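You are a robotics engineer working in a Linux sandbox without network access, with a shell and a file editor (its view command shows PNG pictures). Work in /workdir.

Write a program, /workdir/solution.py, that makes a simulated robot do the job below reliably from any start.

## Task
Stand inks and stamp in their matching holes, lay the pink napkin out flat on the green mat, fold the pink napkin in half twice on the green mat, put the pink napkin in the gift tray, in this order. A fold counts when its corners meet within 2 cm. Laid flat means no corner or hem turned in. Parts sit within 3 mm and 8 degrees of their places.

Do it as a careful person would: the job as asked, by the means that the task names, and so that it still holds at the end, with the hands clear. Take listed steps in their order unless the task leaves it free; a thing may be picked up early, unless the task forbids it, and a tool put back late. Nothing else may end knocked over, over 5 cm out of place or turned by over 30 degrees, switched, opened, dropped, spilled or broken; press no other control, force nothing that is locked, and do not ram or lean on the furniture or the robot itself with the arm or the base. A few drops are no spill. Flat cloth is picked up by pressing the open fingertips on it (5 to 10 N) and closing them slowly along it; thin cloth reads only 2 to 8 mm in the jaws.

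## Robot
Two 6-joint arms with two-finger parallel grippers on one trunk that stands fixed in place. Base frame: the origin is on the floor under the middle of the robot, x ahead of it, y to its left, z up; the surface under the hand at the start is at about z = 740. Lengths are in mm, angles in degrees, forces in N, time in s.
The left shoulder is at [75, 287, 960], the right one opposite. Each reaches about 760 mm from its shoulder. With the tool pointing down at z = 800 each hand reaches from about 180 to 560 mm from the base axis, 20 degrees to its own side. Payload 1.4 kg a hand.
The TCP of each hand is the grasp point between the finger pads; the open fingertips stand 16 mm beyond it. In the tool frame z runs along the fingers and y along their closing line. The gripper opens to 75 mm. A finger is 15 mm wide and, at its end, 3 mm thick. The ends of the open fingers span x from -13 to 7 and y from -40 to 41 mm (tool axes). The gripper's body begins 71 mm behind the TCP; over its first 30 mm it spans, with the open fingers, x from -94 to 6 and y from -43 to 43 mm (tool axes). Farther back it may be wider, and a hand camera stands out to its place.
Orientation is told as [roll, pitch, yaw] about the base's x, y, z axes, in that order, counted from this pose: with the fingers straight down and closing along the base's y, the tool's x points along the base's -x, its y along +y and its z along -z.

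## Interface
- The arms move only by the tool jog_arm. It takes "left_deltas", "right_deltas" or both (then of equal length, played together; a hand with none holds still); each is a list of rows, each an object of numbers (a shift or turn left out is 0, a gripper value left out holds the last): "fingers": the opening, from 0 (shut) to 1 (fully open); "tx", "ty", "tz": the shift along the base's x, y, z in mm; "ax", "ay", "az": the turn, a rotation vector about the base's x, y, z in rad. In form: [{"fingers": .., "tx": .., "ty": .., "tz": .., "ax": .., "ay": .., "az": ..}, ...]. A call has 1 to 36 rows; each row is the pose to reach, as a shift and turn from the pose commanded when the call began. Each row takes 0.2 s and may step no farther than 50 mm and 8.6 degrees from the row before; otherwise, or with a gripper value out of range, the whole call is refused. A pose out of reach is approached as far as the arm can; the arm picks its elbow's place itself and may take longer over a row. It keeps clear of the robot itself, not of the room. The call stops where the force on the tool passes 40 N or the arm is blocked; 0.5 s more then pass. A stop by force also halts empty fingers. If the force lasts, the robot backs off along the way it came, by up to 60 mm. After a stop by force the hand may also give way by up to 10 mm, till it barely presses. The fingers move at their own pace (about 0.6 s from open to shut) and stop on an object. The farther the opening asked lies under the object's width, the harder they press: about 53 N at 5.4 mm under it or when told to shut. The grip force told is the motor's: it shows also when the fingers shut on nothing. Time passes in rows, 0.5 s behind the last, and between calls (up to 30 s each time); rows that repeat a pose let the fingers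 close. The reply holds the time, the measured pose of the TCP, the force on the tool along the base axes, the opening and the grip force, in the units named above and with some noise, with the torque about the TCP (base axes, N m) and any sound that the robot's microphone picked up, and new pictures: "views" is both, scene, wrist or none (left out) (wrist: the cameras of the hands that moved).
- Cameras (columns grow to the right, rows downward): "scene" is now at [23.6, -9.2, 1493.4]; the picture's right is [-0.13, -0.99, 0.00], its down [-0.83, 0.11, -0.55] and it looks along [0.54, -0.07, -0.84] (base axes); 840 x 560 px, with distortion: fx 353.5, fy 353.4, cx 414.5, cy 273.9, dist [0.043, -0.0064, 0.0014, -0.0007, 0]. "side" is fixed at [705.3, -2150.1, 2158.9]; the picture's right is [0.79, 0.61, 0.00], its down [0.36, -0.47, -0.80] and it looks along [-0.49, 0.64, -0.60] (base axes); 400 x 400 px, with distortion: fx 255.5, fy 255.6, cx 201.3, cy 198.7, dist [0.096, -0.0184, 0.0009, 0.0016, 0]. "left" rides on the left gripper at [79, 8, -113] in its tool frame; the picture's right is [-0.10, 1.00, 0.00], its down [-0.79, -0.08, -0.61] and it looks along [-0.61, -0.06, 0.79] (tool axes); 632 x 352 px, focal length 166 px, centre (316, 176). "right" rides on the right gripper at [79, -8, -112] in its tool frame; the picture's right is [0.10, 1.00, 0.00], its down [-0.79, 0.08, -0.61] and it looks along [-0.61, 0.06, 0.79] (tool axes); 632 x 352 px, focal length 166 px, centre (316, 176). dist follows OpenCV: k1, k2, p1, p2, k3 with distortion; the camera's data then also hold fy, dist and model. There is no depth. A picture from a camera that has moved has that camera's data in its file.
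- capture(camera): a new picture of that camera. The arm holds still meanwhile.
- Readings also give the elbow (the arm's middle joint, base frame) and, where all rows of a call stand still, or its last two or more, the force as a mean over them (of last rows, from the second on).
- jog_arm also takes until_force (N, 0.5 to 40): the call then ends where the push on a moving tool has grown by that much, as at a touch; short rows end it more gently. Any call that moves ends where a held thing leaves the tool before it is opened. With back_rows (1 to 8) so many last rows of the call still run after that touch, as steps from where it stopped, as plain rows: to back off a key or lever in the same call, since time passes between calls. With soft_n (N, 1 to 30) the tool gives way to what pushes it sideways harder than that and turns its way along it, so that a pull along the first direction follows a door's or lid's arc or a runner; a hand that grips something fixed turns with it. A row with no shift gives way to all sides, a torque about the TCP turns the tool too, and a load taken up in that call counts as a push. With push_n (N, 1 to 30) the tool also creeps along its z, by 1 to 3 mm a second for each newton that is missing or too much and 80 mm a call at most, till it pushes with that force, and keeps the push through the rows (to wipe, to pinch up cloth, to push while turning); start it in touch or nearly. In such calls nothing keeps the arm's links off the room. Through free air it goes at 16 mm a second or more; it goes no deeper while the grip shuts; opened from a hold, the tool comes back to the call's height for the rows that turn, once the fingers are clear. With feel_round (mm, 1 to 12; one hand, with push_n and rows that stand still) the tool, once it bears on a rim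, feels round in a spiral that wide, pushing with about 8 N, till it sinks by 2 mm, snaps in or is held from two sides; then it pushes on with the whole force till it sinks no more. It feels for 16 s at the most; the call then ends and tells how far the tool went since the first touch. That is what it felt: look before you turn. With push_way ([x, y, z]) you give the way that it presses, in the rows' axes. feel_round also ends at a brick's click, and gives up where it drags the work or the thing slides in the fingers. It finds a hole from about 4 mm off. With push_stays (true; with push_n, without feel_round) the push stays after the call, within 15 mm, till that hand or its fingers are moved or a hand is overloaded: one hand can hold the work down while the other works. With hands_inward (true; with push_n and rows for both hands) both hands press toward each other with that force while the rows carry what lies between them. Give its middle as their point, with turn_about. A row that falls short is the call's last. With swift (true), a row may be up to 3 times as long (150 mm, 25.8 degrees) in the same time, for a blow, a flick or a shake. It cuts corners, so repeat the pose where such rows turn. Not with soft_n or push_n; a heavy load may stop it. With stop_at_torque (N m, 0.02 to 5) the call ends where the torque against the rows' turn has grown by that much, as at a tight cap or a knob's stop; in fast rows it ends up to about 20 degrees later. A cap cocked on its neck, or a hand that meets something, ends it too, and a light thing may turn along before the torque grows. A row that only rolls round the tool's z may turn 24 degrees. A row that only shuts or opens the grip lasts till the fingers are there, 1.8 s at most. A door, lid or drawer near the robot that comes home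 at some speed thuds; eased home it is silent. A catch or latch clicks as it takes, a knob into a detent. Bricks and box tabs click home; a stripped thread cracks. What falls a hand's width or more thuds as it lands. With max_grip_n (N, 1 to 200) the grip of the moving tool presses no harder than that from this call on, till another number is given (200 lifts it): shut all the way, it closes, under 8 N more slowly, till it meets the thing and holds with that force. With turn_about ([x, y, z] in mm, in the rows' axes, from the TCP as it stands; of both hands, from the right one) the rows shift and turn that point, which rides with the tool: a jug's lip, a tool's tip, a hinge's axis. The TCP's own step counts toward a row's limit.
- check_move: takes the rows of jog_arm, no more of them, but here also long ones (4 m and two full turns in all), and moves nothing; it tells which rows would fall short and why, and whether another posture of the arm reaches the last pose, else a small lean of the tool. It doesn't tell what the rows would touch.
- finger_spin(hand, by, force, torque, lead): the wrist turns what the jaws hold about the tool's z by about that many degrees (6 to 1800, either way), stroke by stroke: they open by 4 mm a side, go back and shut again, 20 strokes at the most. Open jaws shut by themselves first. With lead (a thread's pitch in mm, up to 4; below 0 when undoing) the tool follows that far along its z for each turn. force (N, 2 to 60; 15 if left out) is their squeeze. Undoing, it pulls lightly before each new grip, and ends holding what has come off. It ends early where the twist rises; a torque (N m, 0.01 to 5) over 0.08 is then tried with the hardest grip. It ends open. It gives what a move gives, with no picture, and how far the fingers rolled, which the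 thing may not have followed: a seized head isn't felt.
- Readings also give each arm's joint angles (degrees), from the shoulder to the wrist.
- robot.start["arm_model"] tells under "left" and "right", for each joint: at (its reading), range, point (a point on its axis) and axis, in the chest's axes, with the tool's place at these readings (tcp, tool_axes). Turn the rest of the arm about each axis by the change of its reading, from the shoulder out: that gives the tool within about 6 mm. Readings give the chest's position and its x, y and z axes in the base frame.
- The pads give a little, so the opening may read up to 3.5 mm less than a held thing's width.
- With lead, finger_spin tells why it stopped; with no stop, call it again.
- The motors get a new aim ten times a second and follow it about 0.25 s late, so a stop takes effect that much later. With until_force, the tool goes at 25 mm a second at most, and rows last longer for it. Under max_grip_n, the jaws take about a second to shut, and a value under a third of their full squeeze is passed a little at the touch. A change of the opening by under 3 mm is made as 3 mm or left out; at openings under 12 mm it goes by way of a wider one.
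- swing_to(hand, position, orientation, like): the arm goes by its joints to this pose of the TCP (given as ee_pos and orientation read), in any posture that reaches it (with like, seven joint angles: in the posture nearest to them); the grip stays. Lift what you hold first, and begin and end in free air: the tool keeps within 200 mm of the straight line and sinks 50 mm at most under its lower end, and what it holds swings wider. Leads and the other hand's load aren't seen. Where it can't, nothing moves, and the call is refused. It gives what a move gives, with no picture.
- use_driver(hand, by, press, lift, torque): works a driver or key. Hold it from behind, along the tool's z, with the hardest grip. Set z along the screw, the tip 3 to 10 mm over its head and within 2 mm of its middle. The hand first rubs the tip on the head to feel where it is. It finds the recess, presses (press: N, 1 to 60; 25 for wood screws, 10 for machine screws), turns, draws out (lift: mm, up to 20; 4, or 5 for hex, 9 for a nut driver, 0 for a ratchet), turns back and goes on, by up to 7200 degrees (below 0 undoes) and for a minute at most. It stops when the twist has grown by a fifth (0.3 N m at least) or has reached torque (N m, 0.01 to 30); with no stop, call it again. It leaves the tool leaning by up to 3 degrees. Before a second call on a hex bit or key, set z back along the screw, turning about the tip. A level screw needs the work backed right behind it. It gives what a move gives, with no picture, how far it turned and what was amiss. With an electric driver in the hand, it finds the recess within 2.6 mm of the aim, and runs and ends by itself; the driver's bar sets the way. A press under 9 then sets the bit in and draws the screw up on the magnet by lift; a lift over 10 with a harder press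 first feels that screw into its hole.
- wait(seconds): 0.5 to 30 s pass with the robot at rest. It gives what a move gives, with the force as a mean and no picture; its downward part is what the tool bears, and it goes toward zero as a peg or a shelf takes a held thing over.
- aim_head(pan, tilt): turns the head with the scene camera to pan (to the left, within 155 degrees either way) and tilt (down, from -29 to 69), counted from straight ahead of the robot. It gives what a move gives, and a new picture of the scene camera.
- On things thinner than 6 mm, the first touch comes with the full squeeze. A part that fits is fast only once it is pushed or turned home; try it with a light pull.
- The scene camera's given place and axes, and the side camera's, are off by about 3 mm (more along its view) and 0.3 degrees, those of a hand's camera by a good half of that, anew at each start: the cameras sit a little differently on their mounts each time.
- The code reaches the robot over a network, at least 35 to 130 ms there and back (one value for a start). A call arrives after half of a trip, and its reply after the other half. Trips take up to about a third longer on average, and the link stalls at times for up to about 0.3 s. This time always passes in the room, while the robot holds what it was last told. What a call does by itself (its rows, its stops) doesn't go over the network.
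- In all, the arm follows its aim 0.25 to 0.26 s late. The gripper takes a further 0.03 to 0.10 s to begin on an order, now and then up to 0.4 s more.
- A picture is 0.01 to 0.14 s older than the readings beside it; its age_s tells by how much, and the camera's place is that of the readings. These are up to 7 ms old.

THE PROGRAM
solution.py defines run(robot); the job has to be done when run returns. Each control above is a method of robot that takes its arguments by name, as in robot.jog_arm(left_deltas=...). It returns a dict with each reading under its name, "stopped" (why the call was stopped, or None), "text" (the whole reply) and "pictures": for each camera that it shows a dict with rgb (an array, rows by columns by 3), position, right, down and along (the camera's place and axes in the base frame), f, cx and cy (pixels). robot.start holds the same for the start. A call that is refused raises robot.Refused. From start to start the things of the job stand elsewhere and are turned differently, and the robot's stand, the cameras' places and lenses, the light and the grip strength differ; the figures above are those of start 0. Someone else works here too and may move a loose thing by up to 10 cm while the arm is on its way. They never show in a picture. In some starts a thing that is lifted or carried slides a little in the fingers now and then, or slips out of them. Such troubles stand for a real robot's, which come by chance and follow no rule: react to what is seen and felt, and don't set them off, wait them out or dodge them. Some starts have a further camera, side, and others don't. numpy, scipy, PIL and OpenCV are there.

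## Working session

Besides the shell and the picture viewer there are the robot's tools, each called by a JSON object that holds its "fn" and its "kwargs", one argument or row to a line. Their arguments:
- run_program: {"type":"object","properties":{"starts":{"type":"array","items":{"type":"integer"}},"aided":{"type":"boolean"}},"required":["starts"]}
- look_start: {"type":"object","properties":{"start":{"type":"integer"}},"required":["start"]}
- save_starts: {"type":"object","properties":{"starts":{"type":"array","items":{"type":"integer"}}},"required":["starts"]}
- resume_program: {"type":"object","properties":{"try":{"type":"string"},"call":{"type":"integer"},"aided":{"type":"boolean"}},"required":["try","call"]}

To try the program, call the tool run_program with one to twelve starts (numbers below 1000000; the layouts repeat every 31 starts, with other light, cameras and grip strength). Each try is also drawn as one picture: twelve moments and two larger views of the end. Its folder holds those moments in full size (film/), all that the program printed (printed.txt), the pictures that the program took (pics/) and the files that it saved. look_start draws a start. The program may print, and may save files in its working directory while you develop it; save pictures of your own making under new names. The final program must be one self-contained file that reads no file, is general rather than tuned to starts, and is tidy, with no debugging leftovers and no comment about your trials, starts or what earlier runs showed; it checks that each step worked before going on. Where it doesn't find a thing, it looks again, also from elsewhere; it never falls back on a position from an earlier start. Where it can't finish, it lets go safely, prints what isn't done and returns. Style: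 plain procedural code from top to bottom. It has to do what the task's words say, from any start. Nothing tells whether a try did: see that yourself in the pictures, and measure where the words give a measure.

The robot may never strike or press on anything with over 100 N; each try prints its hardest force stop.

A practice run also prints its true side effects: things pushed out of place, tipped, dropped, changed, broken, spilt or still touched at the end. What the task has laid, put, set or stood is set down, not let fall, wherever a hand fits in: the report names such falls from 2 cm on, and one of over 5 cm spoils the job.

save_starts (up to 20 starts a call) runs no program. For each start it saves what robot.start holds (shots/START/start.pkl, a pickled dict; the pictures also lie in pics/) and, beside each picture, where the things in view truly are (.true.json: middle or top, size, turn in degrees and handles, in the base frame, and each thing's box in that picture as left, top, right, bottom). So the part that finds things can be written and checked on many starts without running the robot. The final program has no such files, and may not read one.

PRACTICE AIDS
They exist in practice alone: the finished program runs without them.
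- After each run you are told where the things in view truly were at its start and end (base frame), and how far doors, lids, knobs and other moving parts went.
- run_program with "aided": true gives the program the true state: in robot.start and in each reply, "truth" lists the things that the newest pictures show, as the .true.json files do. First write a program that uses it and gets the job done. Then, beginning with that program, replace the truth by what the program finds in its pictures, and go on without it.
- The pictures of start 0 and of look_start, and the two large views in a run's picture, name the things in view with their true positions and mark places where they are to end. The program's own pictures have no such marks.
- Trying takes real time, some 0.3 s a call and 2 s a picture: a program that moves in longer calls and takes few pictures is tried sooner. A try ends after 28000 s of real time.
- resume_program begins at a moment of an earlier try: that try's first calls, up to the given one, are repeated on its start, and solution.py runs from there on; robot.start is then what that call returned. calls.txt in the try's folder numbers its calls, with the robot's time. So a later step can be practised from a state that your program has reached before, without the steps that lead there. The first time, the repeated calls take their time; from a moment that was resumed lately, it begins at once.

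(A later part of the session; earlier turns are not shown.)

```bash
cd /workdir; ls dev; wc -l dev/p*.py; cat dev/p1_base.py
```

```text
an1.py
an2.py
an2b.py
an3.py
an4.py
build.py
bv.sh
exp1.py
exp10.py
exp11.py
exp12.py
exp13.py
exp14.py
exp15.py
exp16.py
exp17.py
exp18.py
exp19.py
exp2.py
exp20.py
exp21.py
exp22.py
exp23.py
exp24.py
exp25.py
exp26.py
exp27.py
exp28.py
exp29.py
exp3.py
exp30.py
exp31.py
exp32.py
exp33.py
exp34.py
exp35.py
exp36.py
exp37.py
exp38.py
exp39.py
exp4.py
exp40.py
exp41.py
exp42.py
exp43.py
exp44.py
exp45.py
exp46.py
exp47.py
exp5.py
exp6.py
exp7.py
exp8.py
exp9.py
explib.py
explib_old.py
f2.py
fit_003_start1.pkl
fit_003_start13.pkl
g.sh
harness.py
ins.py
kin.py
kin0.py
lib.py
log.sh
matfit.py
mock.py
old_p4c.py
old_p4d.py
old_p5.py
old_p5b.py
old_p5c.py
old_p5d.py
old_p6.py
old_p6b.py
p1_base.py
p2_see.py
p3_parts.py
p4_cloth.py
p5_fold.py
p6_tray.py
p7_main.py
pk.py
plan.py
rect.py
rv.sh
st.py
sumr.py
t1.py
t10.py
t11.py
t12.py
t13.py
t14.py
t15.py
t16.py
t17.py
t18.py
t19.py
t2.py
t20.py
t21.py
t22.py
t23.py
t24.py
t3.py
t4.py
t5.py
t6.py
t7.py
t8.py
t9.py
tv.py
   589 dev/p1_base.py
   167 dev/p2_see.py
   406 dev/p3_parts.py
   508 dev/p4_cloth.py
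   168 dev/p5_fold.py
   195 dev/p6_tray.py
    49 dev/p7_main.py
    18 dev/pk.py
    22 dev/plan.py
  2122 total
"""Stands the inks and the stamp in the gift tray, lays the napkin flat, folds it twice and puts it in the tray.

Lengths are in mm and angles in radians unless a name or a comment says degrees.  A pose is (position, rotation
matrix).  S is the dict that holds the robot, its last reply and all that has been measured so far.
"""
import itertools

import cv2
import numpy as np
from scipy.ndimage import gaussian_filter1d, map_coordinates, maximum_filter1d
from scipy.optimize import least_squares
from scipy.spatial.transform import Rotation

# ---------------------------------------------------------------- the arms

SIDES = {'left': 1, 'right': -1}
DOWN = np.diag([-1.0, 1.0, -1.0])
UP = np.array([0.0, 0.0, 1.0])
JOINT_POINTS = np.array([[60, 0, 919], [80, 0, 960], [80, 0, 1224], [325, 0, 1284], [325, 0, 1210], [325, 0, 1210.0]])
JOINT_AXES = np.array([[0, 0, 1], [0, 1, 0], [0, 1, 0], [0, 1, 0], [1, 0, 0], [0, 0, 1.0]])
HOME_TCP = np.array([281, 0, 1043.7])
JOINT_LOW = np.radians([-140, -80, -68, -172, -80, -112])
JOINT_HIGH = np.radians([140, 110, 80, -5, 80, 112])
BACKLASH = np.radians([0.17, 0.05, 0.02, 0.02, 0.12, 0.07])
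STIFFNESS = np.array([80, 80, 80, 10, 10, 10.0])
JOINT_LAG = np.array([0, 0, 0, 0.45, 0.45, 0.45])
TIP = 16.0


def rot(vector):
    return cv2.Rodrigues(np.asarray(vector, float))[0]


def rotvec(R):
    return Rotation.from_matrix(R).as_rotvec()


def unit(v):
    return np.asarray(v, float) / (np.linalg.norm(v, axis=-1, keepdims=True) + 1e-12)


def heading(v):
    return np.degrees(np.arctan2(v[1], v[0]))


def toward(degrees):
    return np.array([np.cos(np.radians(degrees)), np.sin(np.radians(degrees))])


def wrap(degrees, period=360):
    return (degrees + period / 2) % period - period / 2


def at(xy, z):
    return np.array([xy[0], xy[1], z], float)


def grid(*ranges):
    return np.array(list(itertools.product(*ranges)), float)


def tool(yaw=0.0, lean=0.0, roll=0.0):
    """Fingers down, the hand facing yaw, the fingers leaning ahead by lean and to the left by roll (degrees)."""
    yaw, lean, roll = np.radians([yaw, lean, roll])
    return rot([0, 0, yaw]) @ rot([roll, 0, 0]) @ rot([0, -lean, 0]) @ DOWN


def arm_base(side):
    return np.array([60.0, 300.0 * SIDES[side]])


def forward(side, q):
    R, t = np.eye(3), np.array([0.0, 300.0 * SIDES[side], 0.0])
    for point, axis, angle in zip(JOINT_POINTS, JOINT_AXES, q):
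        turn = rot(axis * angle)
        t, R = R @ (point - turn @ point) + t, R @ turn
    return R @ HOME_TCP + t, R @ DOWN


def inverse(side, p, R):
    """Joint angles for a pose; the arm is taken as stretched where the pose is too far."""
    wrist = p + R @ [-44, 0, -166.3] - at(arm_base(side), 960)
    pan = np.arctan2(wrist[1], wrist[0])
    M = rot([0, 0, -pan]) @ R @ DOWN
    pitch, tilt, spin = np.arctan2(M[0, 2], M[2, 2]), -np.arcsin(np.clip(M[1, 2], -1, 1)), np.arctan2(M[1, 0], M[1, 1])
    r, z = np.hypot(wrist[0], wrist[1]) - 20 + 74 * np.sin(pitch), wrist[2] + 74 * np.cos(pitch)
    upper, fore, span = 264.0, np.hypot(245, 60), np.hypot(r, z)
    shoulder = np.arctan2(r, z) - np.arccos(np.clip((upper ** 2 + span ** 2 - fore ** 2) / (2 * upper * span), -1, 1))
    slope = np.arctan2(r - upper * np.sin(shoulder), z - upper * np.cos(shoulder)) - np.arctan2(245, 60)
    return np.array([pan, shoulder, slope - shoulder, pitch - slope, tilt, spin])


def read_pose(reply, side):
    R = Rotation.from_euler('xyz', reply[side + '_orientation'], degrees=True).as_matrix() @ DOWN
    return np.array(reply[side + '_ee_pos'], float), R


def true_pose(side, model, q):
    """Where the tool is at these joint readings; model holds joint offsets (degrees), base shift, camera errors."""
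    p, R = forward(side, q + np.radians(model[:6]))
    return p + model[6:9], R


def joints_for(S, side, p, R):
    model = S['model'][side]
    return inverse(side, p - model[6:9], R) - np.radians(model[:6])


def margin(S, side, p, R):
    """Degrees that the joints have left to their limits at a pose; below 0 it is out of reach."""
    q = joints_for(S, side, p, R)
    return np.degrees(min((q - JOINT_LOW).min(), (JOINT_HIGH - q).min()))


def joints_read(S, side):
    return inverse(side, *read_pose(S['reply'], side))


def joints_now(S, side):
    q = joints_read(S, side)
    return q - BACKLASH * np.tanh((S['command'][side] - q) / 0.003)


def hand(S, side):
    return true_pose(side, S['model'][side], joints_now(S, side))


def friction(q):
    """By how much each joint's command has to lead it before it moves."""
    reach = 264 * np.sin(q[1]) + 130
    return np.radians([0.25, 0.35 + 0.0042 * max(reach, 60), 1.0, 0.7, 0.85, 0.75])


# ---------------------------------------------------------------- moving

class Trouble(Exception):
    """The job cannot be carried on."""


def send(S, plans, fingers=None, **options):
    """Plays rows of commanded joint angles, one list for each side, and keeps track of the command."""
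    count = len(next(iter(plans.values())))
    for first in range(0, count, 36):
        rows = {}
        for side, plan in plans.items():
            p0, R0 = forward(side, S['command'][side])
            rows[side + '_deltas'] = []
            for k in range(first, min(first + 36, count)):
                p, R = forward(side, plan[k])
                row = dict(zip(('tx', 'ty', 'tz', 'ax', 'ay', 'az'), map(float, np.r_[p - p0, rotvec(R @ R0.T)])))
                if fingers and side in fingers:
                    openings = np.atleast_1d(fingers[side])
                    row['fingers'] = float(np.clip(openings[min(k, len(openings) - 1)] / 75, 0, 1))
                rows[side + '_deltas'].append(row)
        if first + 36 < count:
            S['reply'] = S['robot'].jog_arm(**rows, **dict(options, views='none'))
        else:
            S['reply'] = S['robot'].jog_arm(**rows, **dict({'views': 'none'}, **options))
        for side, plan in plans.items():
            S['command'][side] = plan[min(first + 36, count) - 1]
        if S['reply']['stopped']:
            print('stopped:', S['reply']['stopped'])
            for side in plans:
                S['command'][side] = joints_read(S, side)
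                S['aim'][side] = hand(S, side)
            return False
        if 'out of reach' in S['reply']['text']:
            for side in plans:
                start_afresh(S, side)
            return False
    return True


def start_afresh(S, side):
    """Makes the command known again, after the robot has changed it by itself, by swinging to where the hand is."""
    reply = S['reply']
    S['command'][side] = joints_read(S, side)
    try:
        S['reply'] = S['robot'].swing_to(hand=side, position=list(reply[side + '_ee_pos']), like=list(reply[side + '_joint angles']),
                                         orientation=list(reply[side + '_orientation']))
    except S['robot'].Refused as refusal:
        print('refused:', refusal)
    S['aim'][side] = hand(S, side)


def between(a, b, share):
    return a[0] + (b[0] - a[0]) * share, rot(rotvec(b[1] @ a[1].T) * share) @ a[1]


def move(S, paths, step=38.0, turn=6.5, hold=0, fingers=None, **options):
    """Leads the hands through lists of true poses, with the joints' friction allowed for.  False if stopped."""
    paths = {side: [S['aim'][side]] + (path if isinstance(path, list) else [path]) for side, path in paths.items()}
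    poses = {side: [] for side in paths}
    for k in range(len(next(iter(paths.values()))) - 1):
        need = max(max(np.linalg.norm(path[k + 1][0] - path[k][0]) / step,
                       np.degrees(np.linalg.norm(rotvec(path[k + 1][1] @ path[k][1].T))) / turn) for path in paths.values())
        count = max(1, int(np.ceil(need - 1e-6)))
        for side, path in paths.items():
            poses[side] += [between(path[k], path[k + 1], (i + 1) / count) for i in range(count)]
    plans = {}
    for side, path in paths.items():
        last = joints_read(S, side)
        lead = S['command'][side] - last
        plans[side] = []
        angles = [np.clip(joints_for(S, side, *pose), JOINT_LOW, JOINT_HIGH) for pose in poses[side]]
        for q, after in zip(angles, angles[1:] + angles[-1:]):
            limit = friction(q)
            lead = np.clip(lead + np.clip(5 * (q - last), -0.7 * limit, 0.7 * limit), -limit, limit)
            plans[side].append(q + lead + JOINT_LAG * (after - q))
            last = q
        plans[side] += plans[side][-1:] * hold
        S['aim'][side] = path[-1]
    return send(S, in_small_steps(S, plans), fingers, **options)


def in_small_steps(S, plans):
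    """Splits any row that is longer than the robot accepts."""
    def too_long(side, rows):
        poses = [forward(side, q) for q in rows]
        return any(np.linalg.norm(p1 - p0) > 48.5 or np.degrees(np.linalg.norm(rotvec(R1 @ R0.T))) > 8.3
                   for (p0, R0), (p1, R1) in zip(poses, poses[1:]))

    result = {side: [S['command'][side]] for side in plans}
    for k in range(len(next(iter(plans.values())))):
        count = 2
        while any(too_long(side, np.linspace(result[side][-1], plan[k], count)) for side, plan in plans.items()):
            count += 1
        for side, plan in plans.items():
            result[side] += list(np.linspace(result[side][-1], plan[k], count)[1:])
    return {side: rows[1:] for side, rows in result.items()}


def miss(S, side):
    """How far the fingertips are from where they are meant to be."""
    (p, R), (p_aim, R_aim) = hand(S, side), S['aim'][side]
    return p + TIP * R[:, 2] - p_aim - TIP * R_aim[:, 2]


def settle(S, sides, within=1.5, tries=4):
    """Works off what friction has left between the hands and their aims, the slant of the closing line included."""
    for _ in range(tries):
        plans = {}
        for side in sides:
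            slant = np.degrees(hand(S, side)[1][2, 1] - S['aim'][side][1][2, 1])
            if max(np.linalg.norm(miss(S, side)), 4 * abs(slant)) > within:
                goal, q = joints_for(S, side, *S['aim'][side]), joints_read(S, side)
                error = goal - joints_now(S, side)
                way, lead = np.sign(error), S['command'][side] - q
                wanted = q + error + way * np.clip(way * lead, 0.65 * friction(q), friction(q) + np.radians(1.5))
                plans[side] = [np.where(np.abs(error) > np.radians(0.08), wanted, S['command'][side])] * 2
        if not plans or not send(S, in_small_steps(S, plans)):
            break


def tips_at(point, R):
    """The pose that puts the fingertips at a point."""
    return np.asarray(point, float) - TIP * R[:, 2], R


def reaching(S, side, point, yaw=None, lean=10, spare=10, roll=0):
    """Yaw and lean, as near to the wished ones as reach allows, for the fingertips at a point; None if too far."""
    bearing = heading(point[:2] - arm_base(side))
    yaw = bearing if yaw is None else bearing + wrap(yaw - bearing)
    options = [(extra + 45 * share * abs(yaw - bearing) / 30, yaw + share * (bearing - yaw), lean + extra)
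               for share in np.linspace(0, 1, 6) for extra in range(0, 90 - int(lean), 3)]
    for _, turned, leaned in sorted(options):
        if margin(S, side, *tips_at(point, tool(turned, leaned, roll))) > spare:
            return turned, leaned
    return None


def grip(S, openings, rows=3, **options):
    """Moves the fingers to these openings (mm) with the arms at rest."""
    return send(S, {side: [S['command'][side]] * rows for side in openings}, openings, **options)


def width(S, side):
    return S['reply'][side + '_width']


def parked(side):
    return np.array([270.0, 300.0 if side == 'left' else -400.0, 1130.0]), tool(0 if side == 'left' else -25, 35)


def park(S, sides=tuple(SIDES), **options):
    return move(S, {side: parked(side) for side in sides}, step=44, **options)


# ---------------------------------------------------------------- cameras

def camera_axes(pic):
    u, _, v = np.linalg.svd(np.array([pic['right'], pic['down'], pic['along']], float).T)
    return u @ v


def placed(pic, p, R):
    return dict(pic, position=np.asarray(p, float), right=R[:, 0], down=R[:, 1], along=R[:, 2])


def nudged(pic, x):
    return placed(pic, pic['position'] + x[:3], rot(np.radians(x[3:6])) @ camera_axes(pic))


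def project(pic, points):
    c = (np.asarray(points, float) - pic['position']) @ np.array([pic['right'], pic['down'], pic['along']], float).T
    depth = np.maximum(c[..., 2], 1e-3)
    x, y = c[..., 0] / depth, c[..., 1] / depth
    if 'dist' in pic:
        k1, k2, p1, p2, k3 = pic['dist']
        r2 = np.minimum(x * x + y * y, 3.0)
        k = 1 + r2 * (k1 + r2 * (k2 + r2 * k3))
        x, y = x * k + 2 * p1 * x * y + p2 * (r2 + 2 * x * x), y * k + p1 * (r2 + 2 * y * y) + 2 * p2 * x * y
    return np.stack([x * pic['f'] + pic['cx'], y * pic.get('fy', pic['f']) + pic['cy']], -1)


def rays(pic, pixels):
    K = np.array([[pic['f'], 0, pic['cx']], [0, pic.get('fy', pic['f']), pic['cy']], [0, 0, 1]])
    flat = np.asarray(pixels, float).reshape(-1, 1, 2)
    flat = cv2.undistortPoints(flat, K, np.array(pic.get('dist', np.zeros(5)), float)).reshape(-1, 2)
    return np.c_[flat, np.ones(len(flat))] @ camera_axes(pic).T


def on_plane(pic, pixels, z):
    d = rays(pic, pixels)
    return pic['position'] + d * ((z - pic['position'][2]) / np.minimum(d[:, 2], -1e-3))[:, None]


def in_picture(pic, pixels, border=2):
    height, breadth = pic['rgb'].shape[:2]
    return ((pixels >= border) & (pixels <= [breadth - 1 - border, height - 1 - border])).all(-1)


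def sample(image, pixels):
    """The image's values at any array of pixel positions."""
    flat = np.asarray(pixels, float).reshape(-1, 2)
    layers = image[..., None] if image.ndim == 2 else image
    values = np.stack([map_coordinates(layers[..., c], flat.T[::-1], output=np.float32, order=1, mode='nearest')
                       for c in range(layers.shape[2])], -1)
    return values.reshape(np.shape(pixels)[:-1] + image.shape[2:])


def mounted(pic, mount, side, model, q):
    """A hand camera's picture with the place that the arm's model gives it."""
    p, R = true_pose(side, model, q)
    return placed(pic, p + R @ (mount[0] + model[9:12]), R @ rot(np.radians(model[12:15])) @ mount[1])


def hand_picture(S, side):
    """A new picture of a hand's camera, placed where that camera truly is."""
    S['reply'] = S['robot'].jog_arm(**{side + '_deltas': [{}]}, views='wrist')
    pic = S['reply']['pictures'][side]
    p, R = read_pose(S['reply'], side)
    S['mount'][side] = R.T @ (np.array(pic['position'], float) - p), R.T @ camera_axes(pic)
    return dict(mounted(pic, S['mount'][side], side, S['model'][side], joints_now(S, side)), side=side,
                white=S['white'].get(side))


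def head_picture(S):
    pic = S['robot'].capture(camera='scene')['pictures']['scene']
    return nudged(dict(pic, position=np.array(pic['position'], float), white=S['white'].get('head')), S['head error'])


# ---------------------------------------------------------------- the mat, and calibrating on its grid

TABLE_Z = 740.0
MAT_Z = 742.0
MAT_SIZE = np.array([380.0, 420.0])
GRID_SHARE = 0.9434


def to_frame(frame, points):
    """Points in a flat frame (x, y, turn)."""
    c, s = np.cos(frame[2]), np.sin(frame[2])
    return (np.asarray(points, float)[..., :2] - frame[:2]) @ np.array([[c, -s], [s, c]])


def from_frame(frame, points, z):
    c, s = np.cos(frame[2]), np.sin(frame[2])
    xy = np.asarray(points, float) @ np.array([[c, s], [-s, c]]) + frame[:2]
    return np.concatenate([xy, np.broadcast_to(z, xy.shape[:-1])[..., None]], -1)


def smooth(pic, sigma=1.0):
    return cv2.GaussianBlur(pic['rgb'].astype(np.float32), (0, 0), sigma)


def square(size):
    return np.ones((size, size), np.uint8)


def mat_mask(pic):
    red, green, blue = np.moveaxis(smooth(pic), -1, 0)
    mask = (((green - red) / (green + red + 20) > 0.09) & (green > 0.95 * blue)).astype(np.uint8)
    mask = cv2.morphologyEx(cv2.morphologyEx(mask, cv2.MORPH_CLOSE, square(5)), cv2.MORPH_OPEN, square(5))
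    count, labels, stats, _ = cv2.connectedComponentsWithStats(mask)
    if count < 2:
        return mask
    return np.isin(labels, 1 + np.flatnonzero(stats[1:, 4] > 0.1 * stats[1:, 4].max())).astype(np.uint8)


def mat_rim(pic, mask):
    """Pixels where the mat borders on the bare table."""
    outlines = cv2.findContours(mask, cv2.RETR_EXTERNAL, cv2.CHAIN_APPROX_NONE)[0]
    if not outlines:
        return np.zeros((0, 2))
    rim = np.vstack([outline[:, 0] for outline in outlines]).astype(float)
    rim = rim[in_picture(pic, rim, 5)][::2]
    soft = cv2.GaussianBlur(mask.astype(np.float32), (0, 0), 2)
    inward = sample(np.dstack([cv2.Sobel(soft, -1, 1, 0), cv2.Sobel(soft, -1, 0, 1)]), rim)
    inward /= np.linalg.norm(inward, axis=1)[:, None] + 1e-6
    image = smooth(pic)
    greenness = (image[..., 1] - image[..., 0]) / (image[..., 1] + image[..., 0] + 20)
    sharp = sample(greenness, rim + 2.5 * inward) - sample(greenness, rim - 2.5 * inward) > 0.12
    red, green, blue = sample(image, rim - 4 * inward).T
    bare = (green > 0.95 * np.median(image[..., 1][mask > 0])) & (red + blue < 2.14 * green) & (blue > 0.64 * red)
    return rim[sharp & bare]


def off_rim(mat, points):
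    return (np.abs(to_frame(mat, points)) - MAT_SIZE / 2).max(-1)


def softened(errors, scale):
    return np.sign(errors) * scale * np.sqrt(np.log1p((errors / scale) ** 2))


def grid_marks(pic, mat, mask, reach):
    """Points of the mat's grid lines, the pixels where those lines show, and the lines' normals in the picture."""
    lines = np.linspace(-0.5, 0.5, 17) * GRID_SHARE
    middles = (lines[1:] + lines[:-1]) / 2
    a, b = [v.ravel() for v in np.meshgrid(lines, np.r_[middles - 0.01, middles + 0.01])]
    marks, across = np.r_[np.c_[a, b], np.c_[b, a]] * MAT_SIZE, np.repeat(np.eye(2), len(a), 0)
    offsets = np.arange(-11, 11.01, 0.5)
    scans = project(pic, from_frame(mat, marks[:, None] + across[:, None] * offsets[:, None], MAT_Z))
    along = project(pic, from_frame(mat, marks + across[:, ::-1], MAT_Z)) - scans[:, 22]
    normals = along[:, ::-1] * [-1, 1] / (np.linalg.norm(along, axis=1)[:, None] + 1e-9)
    usable = in_picture(pic, scans).all(1) & (np.abs(((scans[:, 24] - scans[:, 22]) * normals).sum(1)) > 0.25)
    marks, scans, normals = marks[usable], scans[usable], normals[usable]
    light = smooth(pic, 0.7)[..., :2].sum(2)
    profiles = map_coordinates(light - cv2.GaussianBlur(light, (0, 0), 1.8), [scans[..., 1], scans[..., 0]], order=3)
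    n, i = np.arange(len(marks)), np.argmax(np.where(np.abs(offsets) <= reach, profiles, -99), 1).clip(1, 43)
    before, peak, after = profiles[n, i - 1], profiles[n, i], profiles[n, i + 1]
    shift = np.clip(0.5 * (before - after) / np.minimum(before - 2 * peak + after, -1e-6), -1, 1)
    found = scans[n, i] + shift[:, None] * (scans[n, i + 1] - scans[n, i - 1]) / 2
    good = (peak > 2.5) & (peak >= before) & (peak >= after) & (sample(cv2.erode(mask, square(5)), found) > 0.5)
    return marks[good], found[good], normals[good]


def find_mat(pic):
    """The mat's frame and the head camera's small error, or None."""
    mask = mat_mask(pic)
    rim_pixels = mat_rim(pic, mask)
    if len(rim_pixels) < 60:
        return None
    rim = on_plane(pic, rim_pixels, MAT_Z)
    inside = on_plane(pic, np.argwhere(mask)[::7, ::-1], MAT_Z)[:, :2].astype(np.float32)
    middle, _, turn = cv2.minAreaRect(inside)
    best = None
    for quarter in (0, 90):
        mat = np.r_[middle, np.radians(wrap(turn + quarter, 180))]
        for scale in (10, 2):
            mat = least_squares(lambda m: softened(off_rim(m, rim), scale), mat, x_scale=[1, 1, 0.01]).x
        x = np.r_[np.zeros(6), mat]
        for reach, scale in ((10, 2), (6, 0.6), (3, 0.3)):
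            marks, found, normals = grid_marks(nudged(pic, x), x[6:], mask, reach)
            fit = least_squares(lambda v: np.r_[softened(((project(nudged(pic, v), from_frame(v[6:], marks, MAT_Z))
                                                           - found) * normals).sum(1), scale),
                                                v[:6] / [3, 3, 4, 0.3, 0.3, 0.3] * 0.4], x, x_scale='jac')
            x = fit.x
        score = np.sum(np.abs(fit.fun[:-6]) < 0.35)
        on_rim = np.mean(np.abs(off_rim(x[6:], on_plane(nudged(pic, x), rim_pixels, MAT_Z))) < 8)
        if score > max(150, 0.7 * len(marks)) and on_rim > 0.75 and (best is None or score > best[0]):
            best = score, x[6:], x[:6]
    return best and best[1:]


def place_by_mat(pic, mat, rough):
    """The picture with its camera placed by the mat's grid, or None.  rough: the rim is matched first."""
    mask = mat_mask(pic)
    rim = mat_rim(pic, mask)
    if rough:
        rim = rim[np.abs(off_rim(mat, on_plane(pic, rim, MAT_Z))) < 80] if len(rim) else rim
        if len(rim) < 40:
            return None
        weight = 250 / np.linalg.norm(on_plane(pic, rim, MAT_Z) - pic['position'], axis=1)
        x = np.zeros(6)
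        for scale in (20, 6, 2):
            x = least_squares(lambda v: np.r_[0.3 * softened(off_rim(mat, on_plane(nudged(pic, v), rim, MAT_Z)) * weight,
                                                             scale), v / [4, 4, 4, 2.5, 2.5, 2.5]], x).x
        pic = nudged(pic, x)
    for reach, scale in ((10, 2), (8, 1), (5, 0.4), (3, 0.3))[0 if rough else 2:]:
        marks, found, normals = grid_marks(pic, mat, mask, reach)
        if len(marks) < 150:
            return None
        points = from_frame(mat, marks, MAT_Z)
        fit = least_squares(lambda v: np.r_[((project(nudged(pic, v), points) - found) * normals).sum(1), v * 0.03],
                            np.zeros(6), loss='cauchy', f_scale=scale)
        pic = nudged(pic, fit.x)
    if np.mean(np.abs(fit.fun[:-6]) < 0.5) < 0.85:
        return None
    if rough and np.mean(np.abs(off_rim(mat, on_plane(pic, rim, MAT_Z))) > 12) > 0.15:
        return None
    return pic


def table_white(pic, mat):
    """The colour in which this camera shows the white table round the mat."""
    points = from_frame(mat, grid(np.arange(-220, 300, 15), np.arange(-400, 400, 15)), TABLE_Z)
    pixels = project(pic, points[off_rim(mat, points) > 15])
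    colours = sample(smooth(pic), pixels[in_picture(pic, pixels)])
    colours = colours[(colours.min(1) > 0.62 * colours.max(1)) & (colours.max(1) < 252)]
    if len(colours) < 10:
        return np.full(3, 200, np.float32)
    return np.median(colours[colours[:, 1] > 0.7 * np.percentile(colours[:, 1], 80)], 0)


def learn_from(S, side, pic, rough=False):
    """Improves the arm's model by a hand picture that shows the mat.  False if the grid was not found."""
    seen = place_by_mat(pic, S['mat'], rough)
    if seen is None:
        return False
    S['sightings'][side].append((joints_now(S, side), seen['position'], camera_axes(seen)))
    mount = S['mount'][side]

    def errors(model):
        parts = [model / np.r_[0.6, 1, 1.2, 3, 3, 3, 12, 12, 8, 1.5, 1.5, 2.5, 0.25, 0.25, 0.25] * 0.6]
        for q, position, axes in S['sightings'][side][-24:]:
            guess = mounted({}, mount, side, model, q)
            turn = rotvec(camera_axes(guess) @ axes.T)
            shift = guess['position'] - position + np.cross(turn, -axes @ mount[1].T @ mount[0])
            parts.append(softened(np.r_[shift, 5 * np.degrees(turn)], 8 if rough else 2))
        return np.concatenate(parts)

    goal = joints_for(S, side, *S['aim'][side])
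    S['model'][side] = least_squares(errors, S['model'][side]).x
    S['aim'][side] = true_pose(side, S['model'][side], goal)
    return True


def calibrate(S, side):
    """Shows the mat to a hand's camera from several sides and fits the arm's model to it."""
    sign, whites = SIDES[side], []
    views = [(20, 70, 930, 0, 5, 0), (110, 0, 900, 45, 28, 0), (30, -60, 880, -15, 15, 0), (-40, 40, 850, -55, 0, 8),
             (-60, 130, 840, 20, 0, -10), (120, 130, 850, -30, 30, 0), (0, 0, 960, 0, 10, 0), (50, 100, 900, 30, 15, 0)]
    for count, (ahead, aside, z, turn, lean, roll) in enumerate(views):
        if count >= 6 and len(S['sightings'][side]) >= 5:
            break
        p = np.array([S['mat'][0] + ahead, np.clip(S['mat'][1] + sign * aside, -150, 150), z])
        p[1] = sign * max(sign * p[1], -70)
        bearing = heading(p[:2] - arm_base(side))
        for extra in range(0, 40, 4):
            R = tool(bearing, lean + extra, sign * roll) @ rot([0, 0, np.radians(sign * turn + bearing / 2)])
            if margin(S, side, p, R) > 8:
                break
            p[:2] -= 8 * toward(bearing)
        move(S, {side: (p, R)}, step=44, hold=1, fingers={side: 75})
        pic = hand_picture(S, side)
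        learn_from(S, side, pic, rough=True)
        whites.append(table_white(pic, S['mat']))
    S['white'][side] = np.median(whites, 0)
    if len(S['sightings'][side]) < 3:
        raise Trouble(f'the {side} hand camera does not find the grid of the mat')


def begin(robot):
    S = {'robot': robot, 'reply': robot.start, 'head error': np.zeros(6), 'mount': {}, 'white': {}, 'dice': np.random.default_rng(0),
         'model': {side: np.zeros(15) for side in SIDES}, 'sightings': {side: [] for side in SIDES}}
    S['command'] = {side: joints_read(S, side) for side in SIDES}
    S['aim'] = {side: hand(S, side) for side in SIDES}
    return S


def get_ready(S):
    """Clears the head's view, finds the mat and calibrates both arms on it."""
    park(S)
    for pan, tilt in ((0, 58), (0, 52), (10, 60), (-10, 60)):
        S['reply'] = S['robot'].aim_head(pan=pan, tilt=tilt)
        pic = S['reply']['pictures']['scene']
        found = find_mat(dict(pic, position=np.array(pic['position'], float)))
        if found:
            break
    else:
        raise Trouble('the green mat is not in view')
    S['mat'], S['head error'] = found
    S['white']['head'] = table_white(pic, S['mat'])
    for side in SIDES:
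        calibrate(S, side)
        park(S, [side])
```

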